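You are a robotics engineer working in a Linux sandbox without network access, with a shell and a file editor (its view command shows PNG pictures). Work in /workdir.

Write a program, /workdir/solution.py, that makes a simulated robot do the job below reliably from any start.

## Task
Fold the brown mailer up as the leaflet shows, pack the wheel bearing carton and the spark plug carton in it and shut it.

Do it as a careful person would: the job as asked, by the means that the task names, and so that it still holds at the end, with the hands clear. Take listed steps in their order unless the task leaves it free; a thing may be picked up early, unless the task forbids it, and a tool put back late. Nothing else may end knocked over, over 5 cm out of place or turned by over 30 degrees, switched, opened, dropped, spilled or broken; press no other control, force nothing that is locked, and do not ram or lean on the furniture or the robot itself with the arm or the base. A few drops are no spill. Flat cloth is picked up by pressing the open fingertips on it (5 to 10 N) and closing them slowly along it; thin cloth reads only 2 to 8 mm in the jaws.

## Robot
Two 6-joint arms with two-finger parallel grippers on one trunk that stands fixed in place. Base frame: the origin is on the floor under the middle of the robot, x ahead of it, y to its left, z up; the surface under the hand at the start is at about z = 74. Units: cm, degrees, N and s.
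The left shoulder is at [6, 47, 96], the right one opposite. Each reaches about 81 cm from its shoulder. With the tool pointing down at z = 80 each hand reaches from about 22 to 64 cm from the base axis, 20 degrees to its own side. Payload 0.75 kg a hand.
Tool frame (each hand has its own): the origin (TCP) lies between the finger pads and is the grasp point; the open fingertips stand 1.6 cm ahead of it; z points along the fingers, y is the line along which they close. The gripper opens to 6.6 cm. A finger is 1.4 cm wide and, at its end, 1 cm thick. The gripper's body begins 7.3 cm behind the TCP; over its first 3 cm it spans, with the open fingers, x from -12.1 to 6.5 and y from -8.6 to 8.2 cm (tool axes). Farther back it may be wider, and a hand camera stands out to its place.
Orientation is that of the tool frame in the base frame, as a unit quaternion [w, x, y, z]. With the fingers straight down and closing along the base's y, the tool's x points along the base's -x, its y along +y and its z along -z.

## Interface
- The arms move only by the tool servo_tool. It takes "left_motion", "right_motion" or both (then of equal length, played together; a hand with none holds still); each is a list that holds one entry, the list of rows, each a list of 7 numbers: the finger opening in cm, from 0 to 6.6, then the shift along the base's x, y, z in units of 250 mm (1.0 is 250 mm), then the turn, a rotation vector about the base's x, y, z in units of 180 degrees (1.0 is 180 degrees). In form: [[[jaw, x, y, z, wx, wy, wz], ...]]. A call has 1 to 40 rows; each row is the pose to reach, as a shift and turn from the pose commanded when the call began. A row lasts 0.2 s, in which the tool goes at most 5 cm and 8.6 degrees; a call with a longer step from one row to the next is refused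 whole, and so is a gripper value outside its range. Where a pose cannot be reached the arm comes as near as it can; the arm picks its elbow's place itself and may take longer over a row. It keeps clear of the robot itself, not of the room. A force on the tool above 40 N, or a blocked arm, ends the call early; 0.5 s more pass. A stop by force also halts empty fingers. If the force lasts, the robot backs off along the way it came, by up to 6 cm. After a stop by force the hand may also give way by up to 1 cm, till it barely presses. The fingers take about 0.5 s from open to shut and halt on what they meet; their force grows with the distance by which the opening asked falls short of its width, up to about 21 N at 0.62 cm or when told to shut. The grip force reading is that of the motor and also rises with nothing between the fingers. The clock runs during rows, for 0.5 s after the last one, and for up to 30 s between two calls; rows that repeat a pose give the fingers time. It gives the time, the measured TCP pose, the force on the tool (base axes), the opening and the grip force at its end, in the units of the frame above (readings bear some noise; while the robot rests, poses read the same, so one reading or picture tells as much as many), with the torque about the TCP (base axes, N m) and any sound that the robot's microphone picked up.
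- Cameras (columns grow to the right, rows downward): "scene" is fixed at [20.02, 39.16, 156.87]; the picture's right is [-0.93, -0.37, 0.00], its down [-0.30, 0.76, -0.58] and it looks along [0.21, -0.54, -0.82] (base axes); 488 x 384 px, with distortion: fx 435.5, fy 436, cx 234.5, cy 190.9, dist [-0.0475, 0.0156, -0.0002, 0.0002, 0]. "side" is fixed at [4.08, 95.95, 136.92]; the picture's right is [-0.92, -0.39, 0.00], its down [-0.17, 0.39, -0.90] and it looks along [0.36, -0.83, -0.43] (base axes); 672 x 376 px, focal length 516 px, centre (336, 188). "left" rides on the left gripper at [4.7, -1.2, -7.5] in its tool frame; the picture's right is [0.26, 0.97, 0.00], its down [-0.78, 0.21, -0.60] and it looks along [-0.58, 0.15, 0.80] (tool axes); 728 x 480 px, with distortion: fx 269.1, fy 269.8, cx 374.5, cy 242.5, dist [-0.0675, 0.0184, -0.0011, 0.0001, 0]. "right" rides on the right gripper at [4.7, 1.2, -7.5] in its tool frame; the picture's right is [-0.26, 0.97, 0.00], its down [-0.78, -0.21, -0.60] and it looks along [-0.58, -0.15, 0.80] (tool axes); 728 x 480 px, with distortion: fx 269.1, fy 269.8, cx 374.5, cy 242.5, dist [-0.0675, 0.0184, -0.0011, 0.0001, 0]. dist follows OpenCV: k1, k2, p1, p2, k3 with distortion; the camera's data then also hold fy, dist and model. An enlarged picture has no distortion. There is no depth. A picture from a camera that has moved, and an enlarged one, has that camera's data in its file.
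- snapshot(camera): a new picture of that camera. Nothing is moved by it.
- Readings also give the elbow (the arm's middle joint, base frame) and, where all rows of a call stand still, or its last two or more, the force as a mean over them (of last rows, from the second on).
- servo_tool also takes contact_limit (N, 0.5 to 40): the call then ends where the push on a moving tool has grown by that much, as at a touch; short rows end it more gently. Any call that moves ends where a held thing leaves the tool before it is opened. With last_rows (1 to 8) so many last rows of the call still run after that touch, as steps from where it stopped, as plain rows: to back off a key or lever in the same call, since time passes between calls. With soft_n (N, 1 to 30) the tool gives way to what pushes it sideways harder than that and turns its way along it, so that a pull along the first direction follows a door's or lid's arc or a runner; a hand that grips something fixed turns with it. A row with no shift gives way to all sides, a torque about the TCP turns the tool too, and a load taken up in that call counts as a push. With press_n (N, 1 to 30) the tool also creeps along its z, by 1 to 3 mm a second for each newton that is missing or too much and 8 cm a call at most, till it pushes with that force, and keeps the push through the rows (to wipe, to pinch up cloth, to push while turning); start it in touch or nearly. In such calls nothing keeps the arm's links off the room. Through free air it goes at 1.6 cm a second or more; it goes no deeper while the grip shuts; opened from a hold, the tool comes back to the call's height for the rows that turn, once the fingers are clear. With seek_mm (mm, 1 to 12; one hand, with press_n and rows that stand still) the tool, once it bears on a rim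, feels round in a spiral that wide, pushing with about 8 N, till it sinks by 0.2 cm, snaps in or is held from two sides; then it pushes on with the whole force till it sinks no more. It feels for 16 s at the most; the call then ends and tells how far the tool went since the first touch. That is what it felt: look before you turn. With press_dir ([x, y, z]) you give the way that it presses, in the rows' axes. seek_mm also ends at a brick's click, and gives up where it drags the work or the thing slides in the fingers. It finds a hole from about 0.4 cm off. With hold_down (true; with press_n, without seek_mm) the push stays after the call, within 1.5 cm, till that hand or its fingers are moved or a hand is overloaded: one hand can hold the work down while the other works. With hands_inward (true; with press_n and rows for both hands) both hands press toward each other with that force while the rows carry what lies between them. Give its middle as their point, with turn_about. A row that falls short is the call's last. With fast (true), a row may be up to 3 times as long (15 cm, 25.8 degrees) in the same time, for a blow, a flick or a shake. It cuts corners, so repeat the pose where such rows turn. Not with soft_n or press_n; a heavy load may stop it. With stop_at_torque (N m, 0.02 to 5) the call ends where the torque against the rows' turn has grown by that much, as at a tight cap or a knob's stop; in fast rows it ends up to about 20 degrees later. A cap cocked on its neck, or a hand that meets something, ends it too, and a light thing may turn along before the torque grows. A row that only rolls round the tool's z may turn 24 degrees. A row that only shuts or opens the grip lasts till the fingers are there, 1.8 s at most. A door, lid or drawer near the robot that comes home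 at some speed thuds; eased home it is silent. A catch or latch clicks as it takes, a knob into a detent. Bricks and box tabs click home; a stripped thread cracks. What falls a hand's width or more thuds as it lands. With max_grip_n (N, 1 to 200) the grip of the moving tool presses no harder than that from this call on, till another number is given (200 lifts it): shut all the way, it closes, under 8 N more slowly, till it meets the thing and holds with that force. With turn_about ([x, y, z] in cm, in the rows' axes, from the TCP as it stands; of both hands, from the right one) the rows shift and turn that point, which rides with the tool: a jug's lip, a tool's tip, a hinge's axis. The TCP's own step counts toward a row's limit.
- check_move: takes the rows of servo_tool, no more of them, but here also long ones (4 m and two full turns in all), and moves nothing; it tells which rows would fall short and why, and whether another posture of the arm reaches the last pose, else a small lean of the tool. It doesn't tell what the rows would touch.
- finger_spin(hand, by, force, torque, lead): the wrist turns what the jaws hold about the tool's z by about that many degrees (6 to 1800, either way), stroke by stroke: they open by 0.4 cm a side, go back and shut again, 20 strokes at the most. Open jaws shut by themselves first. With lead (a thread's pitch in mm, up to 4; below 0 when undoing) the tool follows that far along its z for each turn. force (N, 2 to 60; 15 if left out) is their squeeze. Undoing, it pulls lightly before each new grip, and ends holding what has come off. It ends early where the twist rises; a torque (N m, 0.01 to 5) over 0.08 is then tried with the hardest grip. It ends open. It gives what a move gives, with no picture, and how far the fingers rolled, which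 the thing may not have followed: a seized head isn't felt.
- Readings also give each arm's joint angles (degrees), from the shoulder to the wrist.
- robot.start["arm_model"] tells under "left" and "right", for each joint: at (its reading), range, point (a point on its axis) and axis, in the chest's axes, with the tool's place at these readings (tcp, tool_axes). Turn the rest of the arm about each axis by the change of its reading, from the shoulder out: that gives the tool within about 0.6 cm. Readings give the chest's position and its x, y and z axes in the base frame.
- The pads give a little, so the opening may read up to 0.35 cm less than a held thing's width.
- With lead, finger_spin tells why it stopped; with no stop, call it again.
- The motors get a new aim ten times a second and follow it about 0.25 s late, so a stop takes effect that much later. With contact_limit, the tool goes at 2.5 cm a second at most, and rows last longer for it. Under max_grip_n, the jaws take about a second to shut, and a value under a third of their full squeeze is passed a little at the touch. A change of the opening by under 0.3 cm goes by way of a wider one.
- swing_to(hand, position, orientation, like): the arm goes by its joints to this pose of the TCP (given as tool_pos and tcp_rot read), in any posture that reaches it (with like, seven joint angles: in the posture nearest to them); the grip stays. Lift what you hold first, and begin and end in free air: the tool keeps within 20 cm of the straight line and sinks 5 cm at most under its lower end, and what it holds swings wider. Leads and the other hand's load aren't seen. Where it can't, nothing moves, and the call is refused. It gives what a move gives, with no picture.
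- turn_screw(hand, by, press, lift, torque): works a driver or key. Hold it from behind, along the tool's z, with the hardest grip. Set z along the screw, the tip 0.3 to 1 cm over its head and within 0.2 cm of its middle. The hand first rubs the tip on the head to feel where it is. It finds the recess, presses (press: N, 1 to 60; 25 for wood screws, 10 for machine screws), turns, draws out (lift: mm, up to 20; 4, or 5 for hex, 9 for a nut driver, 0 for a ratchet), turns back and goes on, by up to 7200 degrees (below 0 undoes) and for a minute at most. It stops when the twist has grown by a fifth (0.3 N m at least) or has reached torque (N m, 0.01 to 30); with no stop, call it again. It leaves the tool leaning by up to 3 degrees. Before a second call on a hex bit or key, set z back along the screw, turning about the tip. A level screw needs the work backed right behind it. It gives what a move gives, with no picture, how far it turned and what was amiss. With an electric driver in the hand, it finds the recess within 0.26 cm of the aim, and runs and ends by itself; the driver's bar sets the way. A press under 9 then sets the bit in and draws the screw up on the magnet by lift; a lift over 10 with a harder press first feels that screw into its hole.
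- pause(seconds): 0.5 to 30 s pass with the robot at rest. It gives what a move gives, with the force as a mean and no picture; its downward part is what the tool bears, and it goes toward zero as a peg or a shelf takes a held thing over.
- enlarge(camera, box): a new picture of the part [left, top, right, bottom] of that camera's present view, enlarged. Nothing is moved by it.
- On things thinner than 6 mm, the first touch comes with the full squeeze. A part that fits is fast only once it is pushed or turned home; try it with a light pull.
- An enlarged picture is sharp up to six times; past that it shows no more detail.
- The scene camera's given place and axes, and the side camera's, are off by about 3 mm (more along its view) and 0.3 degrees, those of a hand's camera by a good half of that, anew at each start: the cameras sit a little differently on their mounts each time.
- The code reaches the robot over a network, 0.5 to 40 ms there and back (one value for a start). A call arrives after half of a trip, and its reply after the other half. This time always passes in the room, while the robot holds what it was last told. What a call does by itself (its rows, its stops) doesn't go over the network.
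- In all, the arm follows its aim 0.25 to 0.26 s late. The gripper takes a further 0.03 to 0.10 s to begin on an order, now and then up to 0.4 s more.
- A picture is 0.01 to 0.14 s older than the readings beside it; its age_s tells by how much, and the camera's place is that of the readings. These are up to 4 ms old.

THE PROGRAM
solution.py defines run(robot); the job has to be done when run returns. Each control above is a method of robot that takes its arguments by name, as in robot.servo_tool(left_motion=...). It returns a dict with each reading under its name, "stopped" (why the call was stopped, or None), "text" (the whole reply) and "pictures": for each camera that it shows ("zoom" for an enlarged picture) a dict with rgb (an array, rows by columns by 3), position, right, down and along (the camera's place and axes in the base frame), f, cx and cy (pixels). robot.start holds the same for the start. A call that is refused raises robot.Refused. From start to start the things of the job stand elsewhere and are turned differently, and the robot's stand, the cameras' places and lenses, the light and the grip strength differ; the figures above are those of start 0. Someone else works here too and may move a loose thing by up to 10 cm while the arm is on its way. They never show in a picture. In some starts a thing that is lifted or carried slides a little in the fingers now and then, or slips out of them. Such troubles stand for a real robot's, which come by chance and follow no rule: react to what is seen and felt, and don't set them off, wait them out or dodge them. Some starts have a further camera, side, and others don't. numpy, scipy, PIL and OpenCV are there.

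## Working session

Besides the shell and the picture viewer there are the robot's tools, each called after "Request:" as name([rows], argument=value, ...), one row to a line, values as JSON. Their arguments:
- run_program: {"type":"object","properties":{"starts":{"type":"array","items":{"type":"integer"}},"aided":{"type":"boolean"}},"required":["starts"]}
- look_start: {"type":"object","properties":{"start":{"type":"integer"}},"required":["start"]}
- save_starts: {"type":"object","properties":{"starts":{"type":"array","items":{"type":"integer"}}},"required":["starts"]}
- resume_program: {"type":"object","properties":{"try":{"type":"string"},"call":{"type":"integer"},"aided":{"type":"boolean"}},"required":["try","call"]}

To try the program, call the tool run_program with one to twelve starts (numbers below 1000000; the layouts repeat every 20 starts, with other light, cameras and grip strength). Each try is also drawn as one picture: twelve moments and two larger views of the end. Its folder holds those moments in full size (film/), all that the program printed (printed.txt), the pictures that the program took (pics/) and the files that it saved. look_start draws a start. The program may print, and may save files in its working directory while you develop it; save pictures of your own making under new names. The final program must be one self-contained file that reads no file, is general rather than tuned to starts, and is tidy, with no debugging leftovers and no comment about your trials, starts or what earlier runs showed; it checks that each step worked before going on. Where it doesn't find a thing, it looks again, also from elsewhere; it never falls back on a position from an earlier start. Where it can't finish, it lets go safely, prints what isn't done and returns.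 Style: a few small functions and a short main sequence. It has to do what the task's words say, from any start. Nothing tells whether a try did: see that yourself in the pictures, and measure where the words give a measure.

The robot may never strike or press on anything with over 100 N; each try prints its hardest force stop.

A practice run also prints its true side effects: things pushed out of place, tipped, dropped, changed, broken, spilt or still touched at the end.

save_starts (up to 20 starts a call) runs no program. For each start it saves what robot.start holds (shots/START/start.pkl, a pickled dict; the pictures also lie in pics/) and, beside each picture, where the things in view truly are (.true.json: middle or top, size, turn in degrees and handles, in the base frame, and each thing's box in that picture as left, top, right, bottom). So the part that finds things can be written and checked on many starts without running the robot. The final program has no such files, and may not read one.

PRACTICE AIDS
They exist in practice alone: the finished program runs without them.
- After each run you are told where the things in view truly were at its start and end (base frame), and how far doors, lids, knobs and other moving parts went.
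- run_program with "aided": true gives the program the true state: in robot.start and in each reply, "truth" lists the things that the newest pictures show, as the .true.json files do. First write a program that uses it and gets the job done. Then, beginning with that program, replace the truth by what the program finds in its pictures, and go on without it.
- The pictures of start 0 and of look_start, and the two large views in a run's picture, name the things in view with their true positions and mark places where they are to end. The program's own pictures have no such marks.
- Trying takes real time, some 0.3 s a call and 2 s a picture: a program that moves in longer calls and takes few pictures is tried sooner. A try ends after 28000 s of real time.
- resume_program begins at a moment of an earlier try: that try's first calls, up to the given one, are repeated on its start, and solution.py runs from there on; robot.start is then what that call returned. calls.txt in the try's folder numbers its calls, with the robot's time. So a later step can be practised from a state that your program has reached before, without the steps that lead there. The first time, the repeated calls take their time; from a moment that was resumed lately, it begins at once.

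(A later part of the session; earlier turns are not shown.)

View /workdir/pics/m.png

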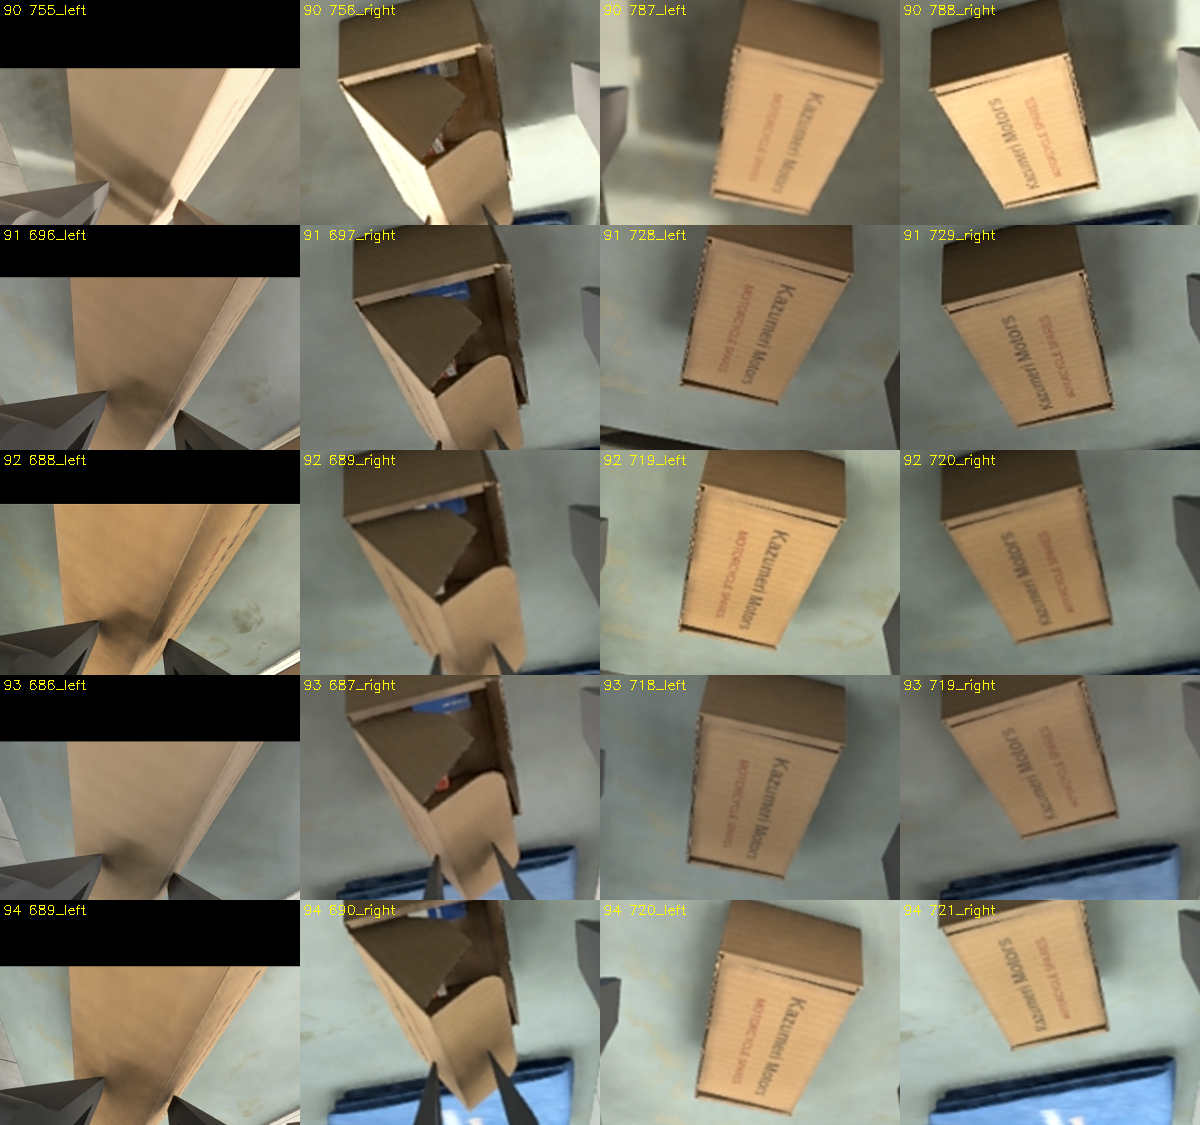

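View /workdir/pics/m2.png

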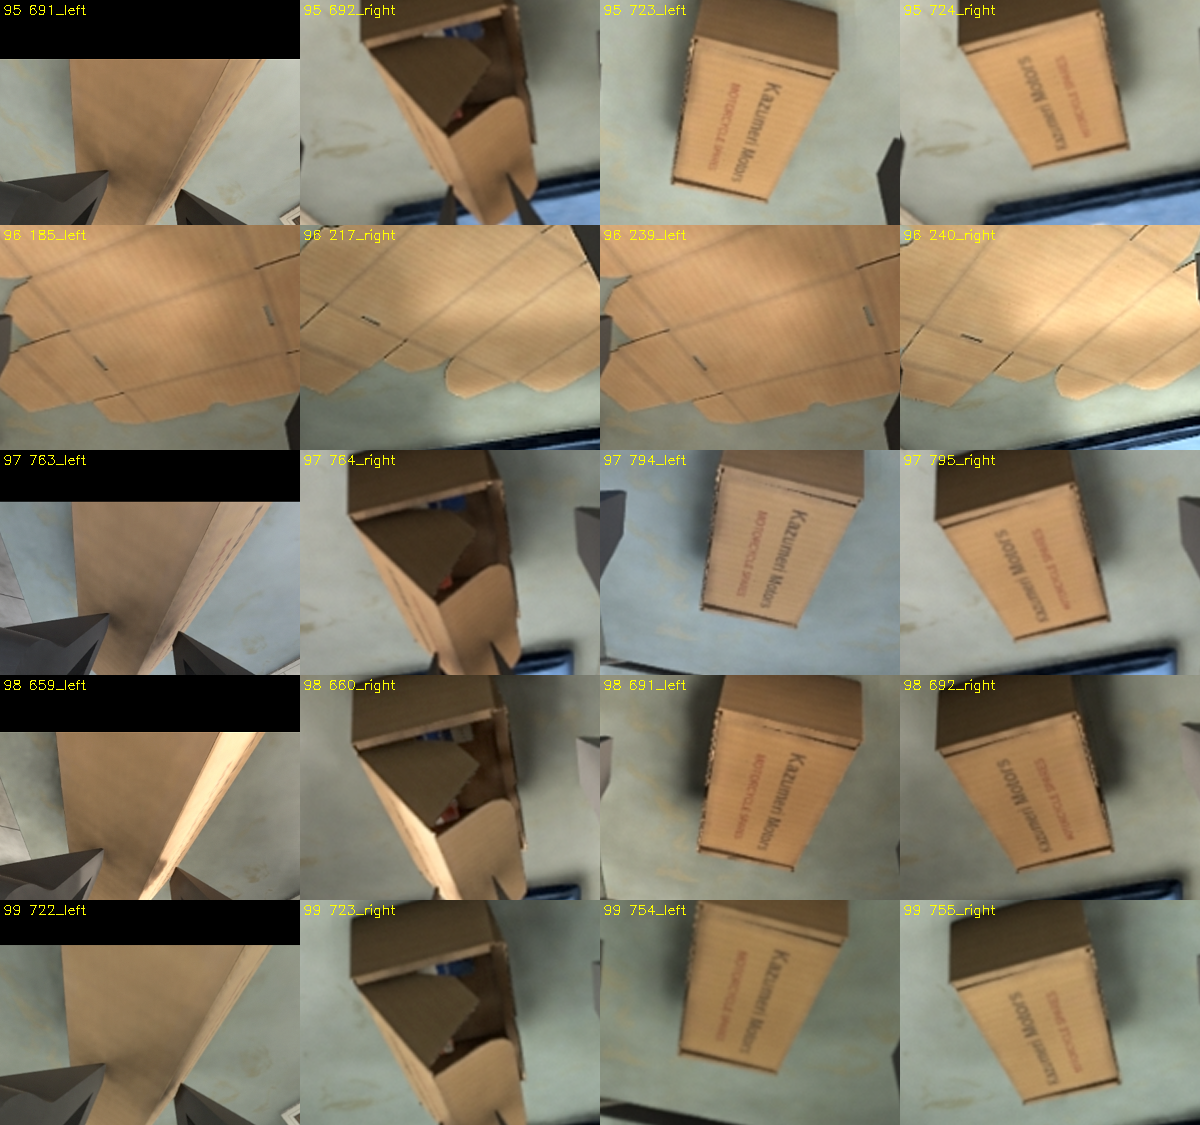

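```bash
cd /workdir && ls runs/064_start96 runs/064_start96/pics runs/064_start96/film && cat runs/064_start96/printed.txt | grep -v '^$' | head -30; cat runs/064_start96/calls.txt | head -120
```

```text
runs/064_start96:
calls.txt
film
film.png
pics
printed.txt
solution.py

runs/064_start96/film:
00_0s.png
01_11s.png
02_42s.png
03_63s.png
04_81s.png
05_97s.png
06_120s.png
07_136s.png
08_161s.png
09_184s.png
10_221s.png
11_233s.png

runs/064_start96/pics:
000_left.json
000_left.png
000_right.json
000_right.png
000_scene.json
000_scene.png
000_side.json
000_side.png
007_scene.json
007_scene.png
008_side.json
008_side.png
009_left.json
009_left.png
010_right.json
010_right.png
012_left.json
012_left.png
015_left.json
015_left.png
017_left.json
017_left.png
020_left.json
020_left.png
022_left.json
022_left.png
027_right.json
027_right.png
029_right.json
029_right.png
032_right.json
032_right.png
034_right.json
034_right.png
037_right.json
037_right.png
041_zoom.json
041_zoom.png
042_zoom.json
042_zoom.png
043_left.json
043_left.png
044_right.json
044_right.png
047_zoom.json
047_zoom.png
048_zoom.json
048_zoom.png
049_right.json
049_right.png
051_zoom.json
051_zoom.png
052_zoom.json
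052_zoom.png
053_right.json
053_right.png
070_zoom.json
070_zoom.png
071_zoom.json
071_zoom.png
072_right.json
072_right.png
074_zoom.json
074_zoom.png
075_zoom.json
075_zoom.png
076_right.json
076_right.png
079_zoom.json
079_zoom.png
080_zoom.json
080_zoom.png
081_right.json
081_right.png
101_scene.json
101_scene.png
102_side.json
102_side.png
103_left.json
103_left.png
104_right.json
104_right.png
106_zoom.json
106_zoom.png
107_zoom.json
107_zoom.png
108_right.json
108_right.png
111_zoom.json
111_zoom.png
112_zoom.json
112_zoom.png
113_right.json
113_right.png
129_scene.json
129_scene.png
130_side.json
130_side.png
131_left.json
131_left.png
132_right.json
132_right.png
134_zoom.json
134_zoom.png
135_zoom.json
135_zoom.png
136_right.json
136_right.png
139_zoom.json
139_zoom.png
140_zoom.json
140_zoom.png
141_right.json
141_right.png
156_scene.json
156_scene.png
157_side.json
157_side.png
158_left.json
158_left.png
159_right.json
159_right.png
161_zoom.json
161_zoom.png
162_zoom.json
162_zoom.png
163_right.json
163_right.png
165_zoom.json
165_zoom.png
166_zoom.json
166_zoom.png
167_right.json
167_right.png
183_scene.json
183_scene.png
184_side.json
184_side.png
185_left.json
185_left.png
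186_right.json
186_right.png
188_zoom.json
188_zoom.png
189_zoom.json
189_zoom.png
190_right.json
190_right.png
192_zoom.json
192_zoom.png
193_zoom.json
193_zoom.png
194_right.json
194_right.png
210_scene.json
210_scene.png
211_side.json
211_side.png
212_left.json
212_left.png
213_right.json
213_right.png
215_zoom.json
215_zoom.png
216_zoom.json
216_zoom.png
217_right.json
217_right.png
219_zoom.json
219_zoom.png
220_zoom.json
220_zoom.png
221_right.json
221_right.png
237_scene.json
237_scene.png
238_side.json
238_side.png
239_left.json
239_left.png
240_right.json
240_right.png
set aside spark plug carton: the carton is not in the fingers
set aside spark plug carton: the carton is not in the fingers
set aside spark plug carton: the carton is not in the fingers
set aside spark plug carton: the carton is not in the fingers
set aside spark plug carton: the carton is not in the fingers
set aside spark plug carton: the carton is not in the fingers
Not done: set aside spark plug carton, align 0.8, raise front, raise back, fold ear 1 1, fold ear 1 -1, fold ear -1 1, fold ear -1 -1, raise side -1, roll side -1, raise side 1, roll side 1, pack wheel bearing carton, pack spark plug carton, fold tuck -1, fold wing -1, fold wing 1, shut, square front
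1 2.1 s servo_tool
2 6.1 s servo_tool
3 7.2 s servo_tool
4 11.1 s servo_tool
5 11.1 s snapshot
6 11.2 s snapshot
7 11.2 s snapshot
8 11.3 s snapshot
9 15.3 s servo_tool
10 15.3 s snapshot
11 17.7 s servo_tool
12 17.7 s snapshot
13 21.1 s servo_tool
14 21.1 s snapshot
15 24.5 s servo_tool
16 24.5 s snapshot
17 26.8 s servo_tool
18 26.8 s snapshot
19 29.0 s servo_tool
20 33.5 s servo_tool
21 36.1 s servo_tool
22 36.1 s snapshot
23 38.5 s servo_tool
24 38.5 s snapshot
25 42.0 s servo_tool
26 42.0 s snapshot
27 45.5 s servo_tool
28 45.5 s snapshot
29 47.8 s servo_tool
30 47.8 s snapshot
31 50.4 s servo_tool
32 54.9 s servo_tool
33 55.0 s enlarge
34 55.1 s enlarge
35 55.2 s snapshot
36 55.3 s snapshot
37 63.2 s servo_tool
38 63.3 s enlarge
39 63.4 s enlarge
40 63.4 s snapshot
41 66.6 s servo_tool
42 66.6 s enlarge
43 66.7 s enlarge
44 66.8 s snapshot
45 69.1 s servo_tool
46 70.4 s servo_tool
47 71.2 s servo_tool
48 71.9 s servo_tool
49 72.6 s servo_tool
50 73.7 s servo_tool
51 75.4 s servo_tool
52 78.1 s servo_tool
53 79.6 s servo_tool
54 80.7 s servo_tool
55 82.1 s servo_tool
56 86.4 s servo_tool
57 86.4 s enlarge
58 86.5 s enlarge
59 86.6 s snapshot
60 88.5 s servo_tool
61 88.5 s enlarge
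62 88.6 s enlarge
63 88.7 s snapshot
64 92.2 s servo_tool
65 92.2 s enlarge
66 92.3 s enlarge
67 92.3 s snapshot
68 94.5 s servo_tool
69 95.8 s servo_tool
70 96.5 s servo_tool
71 97.3 s servo_tool
72 98.4 s servo_tool
73 100.1 s servo_tool
74 101.8 s servo_tool
75 102.5 s servo_tool
76 103.8 s servo_tool
77 104.9 s servo_tool
78 106.7 s servo_tool
79 107.4 s servo_tool
80 109.5 s servo_tool
81 111.2 s servo_tool
82 111.9 s servo_tool
83 112.6 s servo_tool
84 112.6 s snapshot
85 112.7 s snapshot
86 112.7 s snapshot
87 112.8 s snapshot
88 116.3 s servo_tool
89 116.3 s enlarge
90 116.4 s enlarge
91 116.5 s snapshot
92 119.8 s servo_tool
93 119.8 s enlarge
94 119.9 s enlarge
95 120.0 s snapshot
96 122.2 s servo_tool
97 123.4 s servo_tool
98 124.3 s servo_tool
99 125.0 s servo_tool
100 125.7 s servo_tool
101 126.6 s servo_tool
102 128.3 s servo_tool
103 130.0 s servo_tool
104 130.7 s servo_tool
105 132.9 s servo_tool
106 134.8 s servo_tool
107 135.7 s servo_tool
108 136.4 s servo_tool
109 136.4 s snapshot
110 136.4 s snapshot
111 136.5 s snapshot
112 136.6 s snapshot
113 140.8 s servo_tool
114 140.8 s enlarge
115 140.9 s enlarge
116 141.0 s snapshot
117 144.2 s servo_tool
118 144.2 s enlarge
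119 144.3 s enlarge
120 144.3 s snapshot
```

View /workdir/runs/064_start96/film.png

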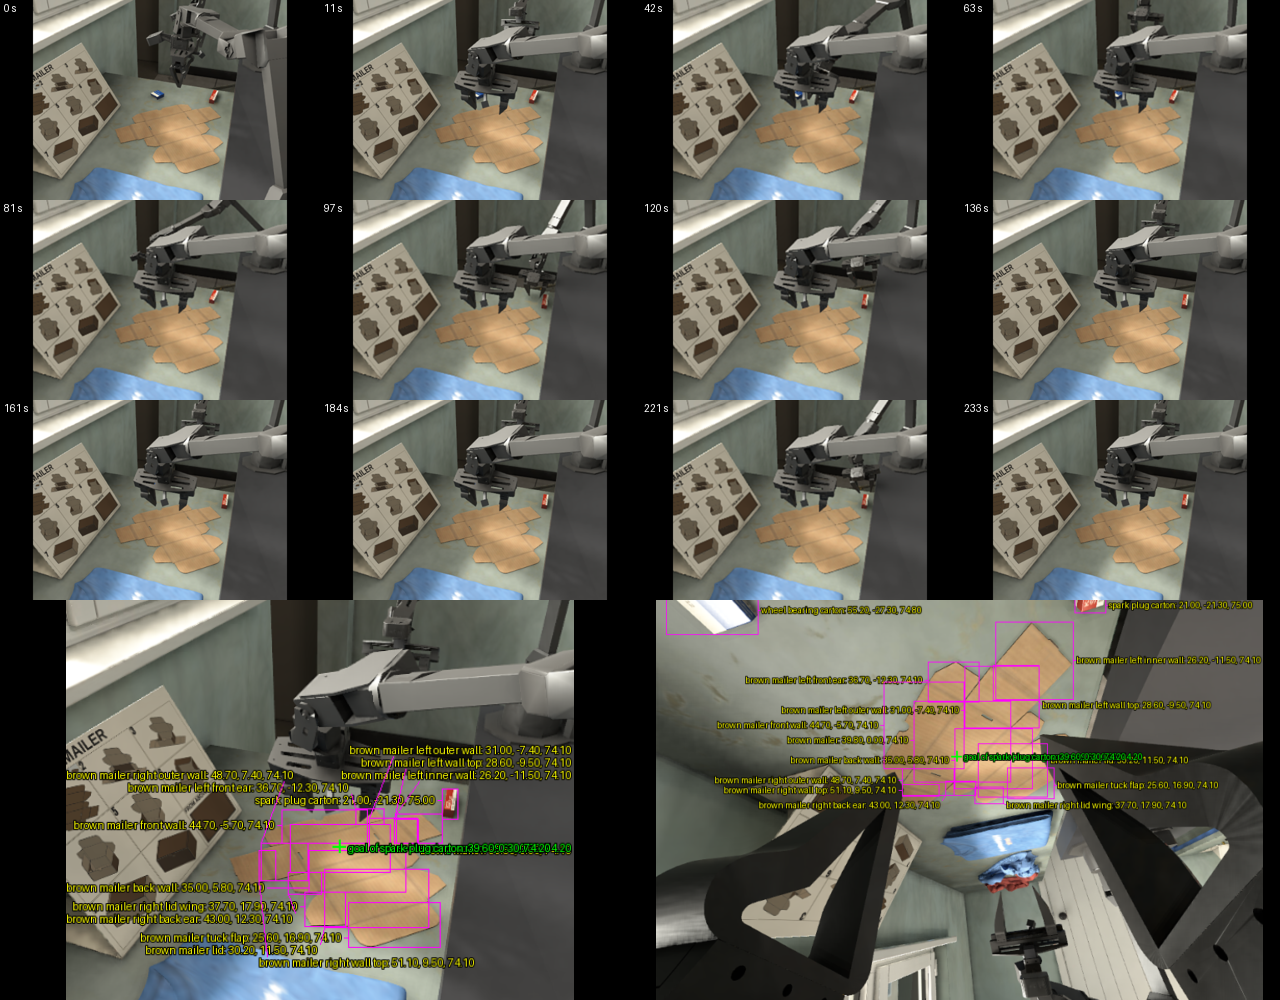

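```bash
cd /workdir && cat src/c_motion.py src/d_things.py src/f_main.py
```

```text
# Moving

def subdivide(paths, step, turn):
    """Paths of (point, axes, jaw), cut alike into rows no longer than step and turn."""
    rows = [[] for _ in paths]
    for legs in zip(*(zip(path, path[1:]) for path in paths)):
        moves = [(b[0] - a[0], rotvec(b[1] @ a[1].T)) for a, b in legs]
        n = int(max(max(norm(shift) / step, norm(spin) / turn) for shift, spin in moves)) + 1
        for row, (a, b), (shift, spin) in zip(rows, legs, moves):
            row += [(a[0] + t * shift, rot(t * spin) @ a[1], b[2]) for t in np.arange(1, n + 1) / n]
    return rows


def bulge(R, direction=UP):
    """How far the shut fingertips stand out from their middle in a direction."""
    return .6 * abs(direction @ R[:, 0]) + .9 * abs(direction @ R[:, 1])


class Arm:
    """One arm. It makes up for its joints' errors, sag and friction, so that the fingertips go where they are told."""

    def __init__(self, cell, hand):
        self.cell, self.hand, self.slack, self.height = cell, hand, np.zeros(6), 0
        self.aside, self.load = A([35, 21 * SIDE[hand], TABLE + 22]), None
        self.command, self.jaw = reading(cell.reply, hand), np.clip(cell.reply[hand + '_opening'], 0, 6.6)
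        self.read(1)
        self.reset()

    def reset(self):
        """Plan on from where the arm is."""
        self.goal, self.aim = self.pose(), self.joints

    def pose(self):
        """Where the fingertips truly are."""
        p, R = forward(self.hand, self.joints + self.cell.cal[self.hand])
        return p + self.height * UP, R

    def friction(self, q):
        """Per joint, how far friction and weight keep it from its command."""
        out = norm((chain(self.hand, q)[2] - shoulder(self.hand))[:2])
        return A([.2, .34 + .019 * out, .42, .18, .3, .22]), A([0, .06 + .0305 * out, .27, 0, 0, 0])

    def command_for(self, q, slack):
        """The pose to command for joint angles q; slack (-1 to 1) is the way each joint last moved."""
        play, sag = self.friction(q)
        return forward(self.hand, q + play * slack - sag)

    def read(self, trust):
        """Take in the last reply; the motors' torques tell where the command lies."""
        reply, hand = self.cell.reply, self.hand
        self.joints, self.opening = inverse(hand, *reading(reply, hand)), reply[hand + '_opening']
        base, elbow, wrist, axes, _ = chain(hand, self.joints)
        levers = (wrist - A([base, base, elbow, wrist, wrist, wrist])) / 100
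        torque = ((np.cross(levers, reply[hand + '_force']) + reply[hand + '_torque']) * axes).sum(1)
        slack = self.slack.copy()
        slack[[1, 2, 4]] = (A([.8, .1, 0]) - torque[[1, 2, 4]]) / [2 * self.friction(self.joints)[0][1], 1.3, .29]
        (p, R), (p0, R0) = self.command_for(self.joints, slack), self.command
        self.command = p0 + trust * (p - p0), rot(trust * rotvec(R @ R0.T)) @ R0

    def complete(self, poses, length):
        """The path from the present goal on; what a pose leaves out stays as it is."""
        path = [(*self.goal, self.jaw)]
        for pose in poses:
            pose = pose if isinstance(pose, tuple) else (pose,)
            path.append(tuple(old if new is None else new for old, new in zip(path[-1], (*pose, None, None))))
        return path + path[-1:] * (length + 1 - len(path))

    def commands(self, plan, fine):
        """The commands that lead along a plan; a fine move first takes up the joints' friction."""
        commands = []
        for p, R, jaw in plan:
            q = inverse(self.hand, p - self.height * UP, R) - self.cell.cal[self.hand]
            slack = np.clip(self.slack + (q - self.aim) / .05, -1, 1)
            if fine and not commands:
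                commands.append((*self.command_for(self.aim, .85 * slack + .15 * self.slack), jaw))
            commands.append((*self.command_for(q, slack), jaw))
            self.slack, self.aim = slack, q
        return commands

    def row(self, p, R, jaw):
        """A commanded pose as a row of servo_tool."""
        p0, R0 = self.command
        shift = p - p0 - TIP * (R - R0)[:, 2]
        return [float(np.clip(jaw, 0, 6.6)), *(shift / 25).tolist(), *(rotvec(R @ R0.T) / 180).tolist()]

    def go(self, *poses, **options):
        self.cell.move({self: poses}, **options)

    def work(self, *poses, step=.5, **options):
        """Move slowly, in touch with something."""
        self.go(*poses, step=step, touching=True, **options)

    def grip(self, jaw):
        self.work((None, None, jaw), (None, None, jaw))

    def reach(self, *pose, step=1):
        """Go to a pose close by, and correct until the fingertips are there."""
        self.go(pose, step=step)
        for _ in range(3):
            if norm(self.goal[0] - self.pose()[0]) > .1:
                self.go(self.goal)

    def travel(self, p, R, jaw, over=0):
        """Go to a pose through free air, at least over cm above the table, turning the way the joints turn."""
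        (start, R0), floor = self.goal, TABLE + over
        start, end = (np.r_[point[:2], max(point[2], floor)] for point in (start, p))
        q0, q1 = inverse(self.hand, start, R0), inverse(self.hand, end, R)
        parts = np.linspace(0, 1, int(abs(q1 - q0).max() / 25) + 2)[1:]
        way = [(start + t * (end - start), forward(self.hand, q0 + t * (q1 - q0))[1], jaw) for t in parts]
        self.go(start, *way, (p, R), step=3.5, turn=8)

    def touch(self, p, depth):
        """From 3 cm above, press on a point of the table or the card."""
        for height in (1.6, .7):
            self.go(p + height * UP, step=.7)
        self.work(p - depth * UP, step=.4)

    def withdraw(self, length, jaw=3):
        """Open, and back off along the fingers."""
        p, R = self.goal
        self.go((p, R, jaw), (p, R, jaw), p - length * R[:, 2])

    def turn_aside(self, R, jaw):
        """Take on other axes at the waiting place, where the hand has room to turn."""
        if norm(self.goal[0] - self.aside) > .1:
            self.travel(self.aside, self.goal[1], self.jaw, 10)
        if norm(rotvec(R @ self.goal[1].T)) > 1:
            self.travel(self.aside, R, jaw)

    def watch(self):
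        """Wait at the side, with the camera on the mailer."""
        self.turn_aside(rx(-24 * SIDE[self.hand]) @ frame(-UP, [0, SIDE[self.hand], 0]), 6.6)


class Cell:
    """The robot's arms and cameras."""

    def __init__(self, robot):
        self.robot, self.reply, self.cal, self.clicks = robot, robot.start, new_calibration(), 0
        self.fixed = {name: picture for name, picture in robot.start['pictures'].items() if name not in SIDE}
        self.left, self.right = Arm(self, 'left'), Arm(self, 'right')
        self.arm = {-1: self.left, 1: self.right}

    def call(self, control, **arguments):
        """Use one of the robot's controls, keep its readings and count the clicks heard."""
        try:
            self.reply = {**self.reply, **getattr(self.robot, control)(**arguments)}
        except self.robot.Refused as refusal:
            raise Failed(f'{control} was refused: {refusal}') from refusal
        self.clicks += any(line.startswith('heard') and 'click' in line for line in self.reply['text'].splitlines())
        return self.reply

    def move(self, paths, step=2, turn=6.5, touching=False, **options):
        """Play the arms' paths together. Card that slips between touching fingers does not end the move."""
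        length = max(map(len, paths.values()))
        plans = subdivide([arm.complete(poses, length) for arm, poses in paths.items()], step, turn)
        pending = [arm.commands(plan, step < 1) for arm, plan in zip(paths, plans)]
        while pending[0]:
            pending = subdivide([[(*arm.command, arm.jaw), *rest] for arm, rest in zip(paths, pending)], 4.7, 8.4)
            motions = {arm.hand + '_motion': [[arm.row(*pose) for pose in rest[:40]]] for arm, rest in zip(paths, pending)}
            reply = self.call('servo_tool', **motions, **options)
            slip = touching and re.search(r'row (\d+).*held thing left', reply['stopped'] or '')
            done = int(slip[1]) if slip else 40
            lost = bool(reply['stopped']) or 'short by' in reply['text']
            for arm, rest, plan in zip(paths, pending, plans):
                arm.command, arm.jaw, arm.goal = rest[:done][-1][:2], rest[:done][-1][2], plan[-1][:2]
                arm.slack = arm.slack * (not lost)
                arm.read(1 if lost else 0 if touching else .5)
                if reply['stopped'] and not slip:
                    arm.reset()
                elif lost or not touching:
                    arm.aim = arm.joints
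            if reply['stopped'] and not slip:
                raise Failed(reply['stopped'])
            pending = [rest[done:] for rest in pending]

    def wait(self, seconds):
        self.call('pause', seconds=seconds)

    def view(self, camera, point=None, radius=25):
        """A new picture; that of a fixed camera is enlarged round a point, if one is given."""
        if camera in SIDE or point is None:
            return View(camera, self.call('snapshot', camera=camera)['pictures'][camera], self.reply, self.cal)
        whole = View(camera, self.fixed[camera], self.reply, self.cal)
        size = A(whole.rgb.shape[1::-1])
        half = size / 2 * min(1, 2 * radius / whole.pixel_size(point) / size[1])
        middle = np.clip(whole.project(point), half, size - half)
        box = np.r_[middle - half, middle + half].astype(int).tolist()
        return View(camera, self.call('enlarge', camera=camera, box=box)['pictures']['zoom'], self.reply, self.cal)

    def views(self, point=None, radius=25, hands=SIDE):
        return [self.view(camera, point, radius) for camera in (*self.fixed, *hands)]


# The things

HOME, HEADING = A([35.2, 0, TABLE]), -90    # where both hands reach all of the flat blank


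class Mailer:
    """Where the mailer is, how far its creases are bent, and the side of the hand that holds it (0: none)."""

    def __init__(self, cell):
        self.cell, self.state, self.holder, self.clicks_before = cell, {}, 0, {}

    def __getitem__(self, key):
        return self.state[key]

    def way(self, *direction):
        """A direction in mailer coordinates, in the room."""
        return rz(self['yaw']) @ unit(direction)

    def at(self, u, v, z=0):
        """A point in mailer coordinates, in the room."""
        return A([self['x'], self['y'], TABLE]) + rz(self['yaw']) @ [u, v, z]

    def panel(self, name, **angles):
        """A panel's transform, with some creases at other angles."""
        return place({**self.state, **angles})[name]

    def holds(self, point):
        return point is not None and (abs((point - self.at(0, 0)) @ rz(self['yaw'])) < [8.5, 5.5, 3]).all()

    def look(self, changes=()):
        """Measure the state anew, given what is expected to have changed; returns how far the mailer had moved."""
        self.state.update(changes)
        hands, flat = [hand for s, hand in HAND.items() if s != self.holder], self['back'] < 30
        before = A([self.at(-9, 0), self.at(9, 0)])
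        self.measure(self.cell.views(self.at(0, 3.5, 0 if flat else 7), 27 if flat else 21, hands), changes)
        return norm(A([self.at(-9, 0), self.at(9, 0)]) - before).max()

    def look_around(self):
        """Measure the whole state anew, from several places if need be; both hands must be free."""
        views = []
        for shift in ([0, 0, 0], [9, 0, 2], [-7, 0, 2]):
            for arm in self.cell.arm.values():
                arm.go(arm.aside + shift, step=3)
            views += self.cell.views()
            with suppress(Failed):
                return self.measure(views, CREASES)
            if self['back'] < 30:
                self.state.update({key: value for key, value in find_blank(views)[0].items() if key not in CREASES})
        self.measure(views, CREASES)

    def measure(self, views, changed):
        state, agreement = measure(views, self.state, self.cell.cal, changed)
        if agreement < .55:
            raise Failed('the mailer is not seen well enough')
        self.state = state

    def require(self, name, low, high=180):
        if not low <= self[name] <= high:
            raise Failed(f'the {name} crease stands at {self[name]:.0f} degrees')


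# The job

def put_back(arm):
    """Return a held carton to where it was picked up."""
    _, p, R = arm.load
    arm.travel(A([31, -28, TABLE + 8]), arm.goal[1], 0, 9)
    arm.travel(p + 3 * UP, R, 0, 5)
    set_down(arm, p, 2)


def stand_clear(arm, height):
    """Open the fingers, rise to a height above the table and go to the side."""
    if norm(arm.goal[0] - arm.aside) > .1:
        arm.withdraw(6, min(arm.opening + 2.5, 6.6))
        arm.go(np.maximum(arm.goal[0], [-np.inf, -np.inf, TABLE + height]), max_grip_n=200)
    arm.watch()


def let_go(cell, box):
    """Free both hands and look at what there is."""
    for arm in cell.arm.values():
        if arm.load and arm.opening > 1.5:
            with suppress(Failed):
                put_back(arm)
        for _ in range(3):
            with suppress(Failed):
                stand_clear(arm, 22 if box.state.get('back', 0) > 30 else 10)
                break
    box.holder, cell.right.load = 0, None
    if box.state:
        with suppress(Failed):
            box.look_around()


def describe(step, *arguments):
    return ' '.join([step.__name__.replace('_', ' '), *map(str, arguments)])


STEPS = [(survey,), *((set_aside, name) for name in CARTONS), (align, .8),
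         (raise_front,), (raise_back,), *((fold_ear, s, f) for s in (1, -1) for f in (1, -1)),
         (raise_side, -1), (roll_side, -1), (raise_side, 1), (roll_side, 1),
         *((pack, name) for name in CARTONS),
         (fold_tuck, -1), (fold_wing, -1), (fold_wing, 1), (shut,), (square_front,)]


def run(robot):
    cell = Cell(robot)
    box = Mailer(cell)
    for number, (step, *arguments) in enumerate(STEPS):
        for _ in range(6):
            try:
                step(cell, box, *arguments)
                break
            except Failed as trouble:
                print(f'{describe(step, *arguments)}: {trouble}')
                let_go(cell, box)
        else:
            print('Not done:', ', '.join(describe(*rest) for rest in STEPS[number:]))
            return
    print('The mailer is packed and shut.')
```

```bash
cd /workdir && sed -n 1,330p src/e_steps.py
```

```text
# Getting ready

def survey(cell, box):
    """Find the blank, and learn from pictures of it how far the arms and the cameras are off."""
    for arm in cell.arm.values():
        arm.watch()
    views = cell.views()
    box.state, seen = find_blank(views)
    if seen < .25:
        raise Failed('the mailer was not found')
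    middle = np.clip(box.at(0, 3.5), [35, -3, TABLE], [40, 3, TABLE])
    stations = (-4, 8, 8, -8, -80), (6, 0, 9, 25, -60), (0, -5, 14, 35, 20), (7, 6, 15, 10, 80), (-5, 2, 8, 20, 100)
    for s, arm in cell.arm.items():
        for x, y, z, lean, roll in stations:
            p = middle + [x, -s * y, z]
            arm.travel(p, natural(arm.hand, p, lean) @ rz(s * roll), 6.6)
            views.append(cell.view(arm.hand))
        arm.watch()
    box.state, agreement = calibrate(views + cell.views(box.at(0, 3.5)), box.state, cell.cal)
    report('survey', seen, agreement, box.state['x'], box.state['y'], box.state['yaw'], cell.cal)  #dev
    for arm in cell.arm.values():
        arm.reset()
    if agreement < .7:
        raise Failed('the pictures of the blank do not agree')


# The cartons

def gap(points, carton):
    """The least distance of points from a carton's footprint."""
    local = abs((points - carton.middle) @ rz(carton.yaw)) - A(carton.size) / 2
    return norm(np.maximum(local[..., :2], 0)).min()


def best_grasp(carton, others, target, choices):
    """The grasp pose and the pose that sets the carton down at target; choices are tool axes for the latter."""
    length, width, _ = carton.size
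    finger = A([(x, y * side, 0) for x in (-1, 1) for y in (width / 2, width / 2 + 2.2) for side in (-1, 1)])
    ways = (range(0, 360, 90), [0], [0]) if length == width else ((0, 180), (0, -length / 4, length / 4), (0, -18, 18))
    options = []
    for axes, turn, shift, roll, height in product(choices, *ways, (.45, .9)):
        heading, yaw = rz(np.degrees(np.arctan2(-axes[0, 1], axes[1, 1]))), rz(carton.yaw + turn)
        offset = A([shift, 0, height + .7 * bulge(axes) + abs(roll) / 30])
        grasp, rest = (carton.middle + yaw @ offset, yaw @ rx(roll) @ heading.T @ axes), (target + heading @ offset, axes)
        room = min([gap(grasp[0] + finger @ yaw.T, other) for other in others] + [.6])
        effort = strain('right', *grasp, width + 2.2) + strain('right', *rest, width + 2)
        options.append((effort + 2 * (1 + axes[2, 2]) + abs(shift) / 4 + abs(roll) / 6 + height - 20 * room, grasp, rest))
    return min(options, key=lambda option: option[0])[1:]


def look_for(cell, name):
    """The cartons that are seen from above the table's right side, the named one among them."""
    for x, y in ((42, -30), (32, -24), (50, -24), (40, -38)):
        cell.right.travel(A([x, y, TABLE + 23]), frame(-UP, [0, -1, 0]), 6.6, 23)
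        cartons = find_cartons(cell.views(A([x, y + 6, TABLE]), 22, ['right']))
        if name in cartons:
            return cartons
    raise Failed(f'the {name} was not found')


def pick(cell, cartons, name, target, choices):
    """Grip and lift a carton; returns the pose that sets it down."""
    arm, carton = cell.right, cartons[name]
    others = [other for key, other in cartons.items() if key != name]
    for _ in range(4):
        (p, R), rest = best_grasp(carton, others, target, choices)
        arm.travel(p + 7 * UP, R, 6.6, 8)
        views, planned = cell.views(p, 14, ['right']), carton
        carton = find_cartons(views).get(name) or fit_carton(views, name, planned.middle)
        if norm(carton.middle - planned.middle) < 1.5:
            (p, R), rest = best_grasp(carton, others, target, choices)
            arm.travel(p + 3 * UP, R, min(carton.size[1] + 2.2, 6.6))
            arm.reach(p)
            arm.load = carton.size[1], p, R
            arm.grip(0)
            arm.go(p + 3 * UP, step=.7)
            report('gripped', name, arm.opening)  #dev
            check_grip(arm)
            return rest
    raise Failed(f'the {name} keeps moving')


def check_grip(arm):
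    if abs(arm.opening - arm.load[0]) > .6:
        raise Failed('the carton is not in the fingers')


def set_down(arm, p, play):
    """Lower the carton to p and open the fingers by play."""
    arm.go(p, step=.7)
    arm.grip(min(arm.load[0] + play, 6.6))
    arm.load = None


def set_aside(cell, box, name):
    """Put a carton where the mailer will not touch it."""
    arm, blank, cartons = cell.right, in_room(box.state, EDGE), look_for(cell, name)
    size = cartons[name].size
    spots = [A([x, -27, TABLE + .1]) for x in ((28, 55, 47) if size[0] < 5 else (47, 55, 29))]

    def room(spot):
        rim = A([spot + [x * size[0] / 2, y * (size[1] / 2 + 2), 0] for x in (-1, -.5, 0, .5, 1) for y in (-1, 0, 1)])
        return min([gap(blank, Carton(spot, 0, size)), 1.5] + [gap(rim, other) for key, other in cartons.items() if key != name])

    choices = [ry(lean) @ frame(-UP, [x, 0, 0]) for lean in range(-30, 31, 10) for x in (-1, 1)]
    p, R = pick(cell, cartons, name, max(spots, key=room), choices)
    arm.travel(p + 2.5 * UP, R, 0, 3.5)
    check_grip(arm)
    set_down(arm, p, 2)
    arm.go(p + 7 * UP)
    if gap(p, look_for(cell, name)[name]) > 2:
        raise Failed(f'the {name} does not lie where it was put')


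def packed(cell, box, name):
    """Whether a carton is seen inside the mailer."""
    for arm in cell.arm.values():
        arm.watch()
    return box.holds(spot_carton(cell.views(box.at(0, 0), 14), name))


def pack(cell, box, name):
    """Set a carton into the mailer, with the hand leaning clear of the open lid."""
    arm, long = cell.right, CARTONS[name][0][0] > 5
    centre(cell, box)
    if packed(cell, box, name):
        return
    u, v, z, turn, tilt = (-2.4, 1.7, 2.1, 4, [29, 0, 0]) if long else (4.2, -.6, 1.1, 0, [0, -18, 0])
    R = rz(turn) @ (frame(box.way(-.15, 0, -1), box.way(1, 0, 0)) if long else frame(box.way(0, .2, -1), box.way(0, 1, 0)))
    p, R = pick(cell, look_for(cell, name), name, box.at(u, v, z), [R])
    R, before = rot(rz(box['yaw']) @ tilt) @ R, box.panel('base')
    arm.go(A([arm.goal[0][0], -28, TABLE + 5]), A([31, -28, TABLE + 5]), step=3)
    arm.travel(box.at(22, -6, 8.5), R, 0)
    if box.look() > 4:
        raise Failed('the mailer has been moved')
    shift = box.panel('base') @ np.linalg.inv(before)
    p, R = apply(shift, p), shift[:3, :3] @ R
    above = p + (7.4 - z) * UP - box.way(0, 1, 0) * (2.6 if long else 1.2)
    arm.go((above, R))
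    check_grip(arm)
    set_down(arm, p, .5)
    peek('placed')  #dev
    arm.go(above, above + box.way(1, -.3, .3) * 14, step=1.5)
    arm.watch()
    box.look()
    if not packed(cell, box, name):
        raise Failed(f'the {name} is not in the mailer')


# The flat blank

def hold(arm, box, u, v, depth, R, over=5):
    """Press the card on the table with the shut fingertips."""
    for _ in range(3):
        arm.travel(box.at(u, v, 3.5), R, 0, over)
        if box.look() < 1:
            return arm.touch(box.at(u, v, THICK + bulge(R)), depth)
    raise Failed('the mailer keeps moving')


def drag_plan(box, turn):
    """For each hand, the fingertip's poses that drag the blank to the middle and turn it."""
    start, end = box.at(0, 3.5, THICK), HOME + [3.5, 0, THICK]
    panel, spots = map(A, zip(*[(i, [*(.5 * A(corner) + (np.min(outline, 0) + np.max(outline, 0)) / 4), 0])
                                for i, (name, (*_, outline)) in enumerate(PANELS.items()) if 'top' not in name
                                for corner in outline[::2]]))
    spots = [spot * [1, 1, 0] + start[2] * UP for spot in in_room(box.state, spots, panel) if spot[2] < TABLE + .3]
    tracks = [A([start + t * (end - start) + rz(turn * t) @ (spot - start) for t in np.linspace(0, 1, 7)]) for spot in spots]

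    def way(hand, track):
        axes = [natural(hand, p, np.interp(norm((p - shoulder(hand))[:2]), (48, 62), (0, 16))) for p in track]
        poses = [(p + bulge(R) * UP, R, 0) for p, R in zip(track, axes)]
        astray = max(abs(track[:, 1]).max() - 19, 26 - track[:, 0].min(), 0)
        return track, poses, max(strain(hand, p, R) for p, R, _ in poses) + astray

    def cost(pair):
        (left, _, a), (right, _, b) = pair
        return a + b + 3 * max(24 - (left - right)[:, 1].min(), 0) + .01 * norm(left[3] + right[3] - 2 * end)

    return [poses for _, poses, _ in min(product(*([way(hand, track) for track in tracks] for hand in SIDE)), key=cost)]


def align(cell, box, tolerance=2):
    """Drag the blank with two fingertips until it lies square before the robot, the lid away from it."""
    def raised(poses, height):
        return {arm: [(p + height * UP, R, 0) for p, R, _ in way[poses]] for arm, way in zip(cell.arm.values(), ways)}

    box.look()
    for _ in range(14):
        turn = wrap(HEADING - box['yaw'])
        if abs(turn) < 4 * tolerance and norm(box.at(0, 0) - HOME) < tolerance:
            return
        turn /= abs(turn) // 45 + 1
        ways = drag_plan(box, turn)
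        cell.move(raised(slice(1), 4 + 4 * (box['front'] > 20)), step=3.5)
        if box.look() > 1:
            continue
        cell.move(raised(slice(1), 1), step=.7)
        cell.move(raised(slice(1), -.65), step=.5, touching=True)
        for arm, way in zip(cell.arm.values(), ways):
            arm.height = np.clip(arm.height + way[0][0][2] - arm.pose()[0][2], -.5, .5)
        cell.move(raised(slice(None), -.65), step=.8, touching=True)
        cell.move(raised(slice(6, 7), 8))
        x, y, _ = HOME + [3.5, 0, 0] - 3.5 * rz(turn) @ box.way(0, 1, 0)
        box.look({'x': x, 'y': y, 'yaw': box['yaw'] + turn})
        report('heights', cell.left.height, cell.right.height)  #dev
    raise Failed('the blank does not follow the fingers')


def scoop(hinge, out, axes, angle, radius, tilt, jaw):
    """The pose whose outer finger lies against a flap that is raised by angle about hinge."""
    (c, s), turn = cs(angle), rot(np.cross(UP, out) * tilt)
    return hinge + radius * (c * out + s * UP) + (s * THICK * out - jaw * turn @ out) / 2, turn @ axes, jaw


def bend_handle(cell, box):
    """Bend the lid's right wing up a little: it is the only handle that the flat blank offers."""
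    arm = cell.right
    hold(cell.left, box, -7, 15.5, 1.1, natural('left', box.at(-7, 15.5), 24))
    axes = rot(box.way(1, 0, 0) * 6) @ frame(-UP, box.way(0, -1, 0))
    box.look()
    for squeeze, z in zip((.7, .9, .6, .8) * 2, (.07, .07, -.05, -.05, .17, .07, -.15, .07)):
        edge = partial(scoop, box.at(7.77, 15.8, z), box.way(1, 0, 0), axes)
        p, R, _ = edge(0, 5.65, 3, 6.6)
        arm.travel(p + 3 * UP, R, 6.6, 5)
        arm.touch(p, .15)
        arm.work(*[edge(-2.2, 5.05 - squeeze, 3, 5)] * 2)
        arm.work(*[edge(angle, 5.05 - squeeze, 3 + min(angle, 50) / 4, 5) for angle in (2, 5, 9, *range(15, 86, 10))])
        p, R, _ = edge(51, 6.55, 12, 5)
        arm.go((p, R), (p + 5 * UP, R, 6.6))
        box.look({'right wing': 36})
        if box['right wing'] > 25:
            return
    box.require('right wing', 25)


def handle_pose(box, back, wing, jaw, tip=0):
    """The pose that pinches the right wing, at these angles and with the blank tipped about the front crease."""
    (c, s), crease, tipping = cs(np.interp(back + tip, (10, 100), (0, 26))), box.at(0, -4.6), rot(box.way(1, 0, 0) * tip)
    T = hom(crease - tipping @ crease, tipping) @ box.panel('right wing', back=back, lid=0, **{'right wing': wing})
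    return apply(T, [10.2, 15.3, 0]), T[:3, :3] @ frame([-c, -s, 0], [0, 1, 0]), jaw


def take_handle(arm, box):
    """Pinch the right wing."""
    p, R, _ = handle_pose(box, box['back'], max(box['right wing'], 45 - box['back']), 3)
    arm.travel(p - 5 * R[:, 2], R, 3, 10)
    arm.reach(p)
    arm.work((p, R, .2))


def loosen_front(cell, box):
    """Tip the blank about its front crease, so that the front wall stands off the table."""
    arm = cell.right
    if box['front'] > 6:
        return
    if box['right wing'] < 25:
        bend_handle(cell, box)
    hold(cell.left, box, 1, -6, .9, natural('left', box.at(1, -6), 15))
    take_handle(arm, box)
    arm.work(*[handle_pose(box, 0, 45, .2, tip) for tip in (*range(5, 51, 5), 40, 30, 20)], step=2)
    arm.withdraw(5)
    cell.left.go(cell.left.goal[0] + 9 * UP, step=3)
    arm.watch()
    box.look({'front': 15})
    box.require('front', 6)


def raise_front(cell, box):
    """Scoop the front wall up, pinch it and bend it far enough to stay upright."""
    def axes(lean):
        return rot(-out * lean) @ frame(-UP, box.way(-1, 0, 0))

    def under(angle, radius, jaw):
        lean, tilt = np.interp(angle, (10, 60), (0, 15)), np.interp(angle, (0, 50), (8, 18))
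        return scoop(hinge, out, axes(lean), angle, radius, tilt, jaw)

    def pinch(angle, jaw=0):
        return *scoop(hinge, out, axes(np.interp(angle, (90, 140), (15, 28))), angle, 3.8, 90 - angle, 0)[:2], jaw

    align(cell, box)
    loosen_front(cell, box)
    left, arm = cell.left, cell.right
    hold(left, box, -.5, 1, 1.1, frame(box.way(.85, 0, -1), box.way(-1, -.1, 0)), 8)
    hinge, out = box.at(4.2, -4.6, .08), box.way(0, -1, 0)
    if box['front'] < 45:
        p, R, _ = under(2.5, 6.75, 6)
        arm.travel(p + 3 * UP, R, 6, 8)
        arm.go(p, step=.7)
        arm.work(under(3.3, 5.25, 5))
        arm.work(*[under(angle, 4.65, np.interp(angle, (20, 40), (5, 3))) for angle in (10, 15, 20, 30, 40, 50, 60, 68)])
    else:
        p, R, _ = pinch(box['front'])
        arm.travel(p - 4 * R[:, 2], R, 3, 9)
        arm.reach(p)
    arm.work(pinch(72, 1.5), pinch(72), pinch(72), step=.7)
    peek('pinched', False)  #dev
    left.go(left.goal[0] + box.way(-.5, 0, 1) * 3, box.at(-18, 0, 10))
    arm.work(*[pinch(angle) for angle in (80, 90, 100, 110, 120, 130, 141)], step=.8)
    peek('top')  #dev
    cell.wait(15)
    arm.work(*[pinch(angle) for angle in (130, 120, 105, 88)], step=1)
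    arm.withdraw(5)
    for arm in cell.arm.values():
        arm.watch()
    box.look({'front': 85})
    box.require('front', 80, 96)


def against(T, u, v, R):
    """The pose with the shut fingertips on the outer face of a panel."""
    return apply(T, [u, v, 0]) - T[:3, 2] * (THICK / 2 + bulge(R, T[:3, 2])), R, 0


def raise_back(cell, box):
    """Swing the back wall up by the handle, then press it far enough to stay upright."""
    def swung(angle, jaw):
        return handle_pose(box, angle, np.interp(angle, (0, 30, 140), (45, 45, -12)), jaw)

    def pressed(angle):
        R = rot(box.way(-1, 0, 0) * 35) @ rot(box.way(0, -1, 0) * 35) @ frame(-UP, box.way(0, -1, 0))
        return against(box.panel('back', back=angle), -3, 9.6, R)

    left, arm = cell.left, cell.right
    (align if box['back'] < 20 else centre)(cell, box)
    if box['back'] < 20 and box['right wing'] < 25:
        bend_handle(cell, box)
    hold(left, box, -1.5, -.5, .8, frame(box.way(.2, .3, -1), box.way(.4, 1, 0)), 10)
```

```bash
cd /workdir && cat logs.py | head -60; cat lib.py | head -60; cat src/a_geometry.py | sed -n 1,135p
```

```text
exec(open('/workdir/lib.py').read())
def load(run):
    d=glob.glob(f'/workdir/runs/{run}')[0]; fs=sorted((f for f in glob.glob(d+'/pics/*.png') if '/000_' not in f),key=lambda f:int(os.path.basename(f).split('_')[0]))
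    return pickle.load(open(d+'/log.pkl','rb')),fs
def views_of(r,fs,cal=None):
    return [View(c,{**m,'rgb':cv2.imread(fs[i])[...,::-1]},rep,cal or r['cal']) for c,i,m,rep in r['views']]
import pickle,json,glob,sys,time,os
for f in sorted(glob.glob('/workdir/src/[ab]_*.py')): exec(open(f).read())
np.set_printoptions(precision=2,suppress=True,linewidth=200)
def shot(n):
    st=pickle.load(open(f'/workdir/shots/{n}/start.pkl','rb')); tr={}
    for f in glob.glob(f'/workdir/shots/{n}/pics/*.true.json'): tr.update({k['name']:k for k in json.load(open(f))['things']})
    return st,tr
def overlay(v,state=None):
    im=v.picture['rgb'][...,::-1].copy(); im[v.robot>.5]=im[v.robot>.5]//2+A([60,0,60],np.uint8)
    if state:
        for p in v.contour(state,v.T)[2]: cv2.circle(im,tuple(np.round(p).astype(int)),1,(0,0,255),-1)
    return im
def montage(ims,cols,W,name='/workdir/pics/m.png'):
    ims=[cv2.resize(i,None,fx=(s:=min(W/i.shape[1],W*.75/i.shape[0])),fy=s,interpolation=cv2.INTER_AREA if s<1 else cv2.INTER_CUBIC) for i in ims]; H=max(i.shape[0] for i in ims)
    out=np.zeros((H*((len(ims)+cols-1)//cols),W*cols,3),np.uint8)
    for k,i in enumerate(ims): out[k//cols*H:k//cols*H+i.shape[0],k%cols*W:k%cols*W+i.shape[1]]=i[:,:W]
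    cv2.imwrite(name,out)
"""Fold the brown mailer, pack the two cartons in it and shut it.

Lengths are in cm and angles in degrees. A pose is (point, axes[, jaw opening]) of the middle between the fingertips.
Mailer coordinates: u to its right, v toward the lid, z up, from the middle of its base. A side s is -1 (left) or 1.
Card springs back, so each crease is bent past its final angle and held there for a while.
"""
import re
from collections import namedtuple
from contextlib import suppress
from functools import partial
from itertools import product

import cv2
import numpy as np
from scipy.spatial.transform import Rotation

A = np.array
UP = A([0, 0, 1.0])
TABLE = 74.0                       # height of the table's top
TIP = 1.6                          # from the TCP to the fingertips
THICK = 0.16                       # of the card
SIDE = {'left': 1, 'right': -1}    # sign of y on each arm's side
HAND = {-1: 'left', 1: 'right'}    # the hand, and the mailer's panels, of side s


class Failed(Exception):
    """A step that could not be done."""


# Geometry

def norm(v):
    return np.linalg.norm(v, axis=-1)


def unit(v):
    return A(v, float) / norm(v)


def cs(angle):
    return np.cos(np.radians(angle)), np.sin(np.radians(angle))


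def wrap(angle, period=360):
    return (angle + period / 2) % period - period / 2


def rot(vector):
    """Rotation matrix of a rotation vector."""
    return cv2.Rodrigues(np.radians(A(vector, float)))[0]


def rotvec(R):
    return Rotation.from_matrix(R).as_rotvec(degrees=True)


def rx(angle):
    return rot([angle, 0, 0])


def ry(angle):
    return rot([0, angle, 0])


def rz(angle):
    return rot([0, 0, angle])


def frame(z, x):
    """Tool axes with the fingers along z and the camera side toward x."""
    z = unit(z)
    x = unit(A(x, float) - z * np.dot(x, z))
    return np.c_[x, np.cross(z, x), z]


def hom(p, R):
    """Homogeneous transform."""
    T = np.eye(4)
    T[:3, :3], T[:3, 3] = R, p
    return T


def apply(T, points):
    return A(points, float) @ T[:3, :3].T + T[:3, 3]


# The arms' build

FLANGE = A([[0, 0, 1.0], [0, 1, 0], [-1, 0, 0]])


def shoulder(hand):
    return A([6, 47.0 * SIDE[hand], 96])


def chain(hand, q):
    """Shoulder, elbow, wrist, joint axes and tool axes at joint angles q."""
    s = SIDE[hand]
    R1 = rz(-s * q[0])
    R3 = R1 @ ry(q[1] + q[2] - 90)
    R4 = R3 @ rx(-s * q[3])
    R = R4 @ ry(q[4]) @ rx(-s * q[5]) @ FLANGE
    elbow = shoulder(hand) + R1 @ ry(q[1]) @ [6, 0, 30]
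    axes = A([-s * UP, R1[:, 1], R1[:, 1], -s * R3[:, 0], R4[:, 1], -s * R[:, 2]])
    return shoulder(hand), elbow, elbow + 30 * R3[:, 0], axes, R


def forward(hand, q):
    """The pose at joint angles q."""
    _, _, wrist, _, R = chain(hand, q)
    return wrist + (20 + TIP) * R[:, 2], R


def stretch(hand, p, R):
    """Vector from the shoulder to the wrist."""
    return p - (20 + TIP) * R[:, 2] - shoulder(hand)


def inverse(hand, p, R):
    """The joint angles of a pose."""
    s, d, upper = SIDE[hand], stretch(hand, p, R), np.hypot(6, 30)
    span, heading = norm(d), np.degrees(np.arctan2(d[1], d[0]))
    cosines = [(span ** 2 + 36) / (2 * upper * span), (span ** 2 - upper ** 2 - 900) / (60 * upper)]
    lift, bend = np.degrees(np.arccos(np.clip(cosines, -1, 1)))
    q1, q2 = 78.69 - np.degrees(np.arcsin(d[2] / span)) - lift, bend + 11.31
    M = (rz(heading) @ ry(q1 + q2 - 90)).T @ R @ FLANGE.T
    wrist = [-s * np.arctan2(M[1, 0], -M[2, 0]), np.arccos(np.clip(M[0, 0], -1, 1)), -s * np.arctan2(M[0, 1], M[0, 2])]
    return np.r_[-s * heading, q1, q2, np.degrees(wrist)]


def strain(hand, p, R, jaw=0):
    """Near zero for a pose that the arm reaches with ease, and with the gripper clear of the robot's stand."""
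    q, corners = inverse(hand, p, R), A([corner for box in hand_boxes(jaw) for corner in product(*box)]) @ R.T + p
    excess = [norm(stretch(hand, p, R)) - 57.5, (abs(q[5]) - 140) / 10, (abs(q[3]) - 100) / 10, (q[4] - 115) / 3,
              (25 - q[4]) / 5, 3 * np.minimum(20 - corners[:, 0], 84.5 - corners[:, 2]).max()]
```

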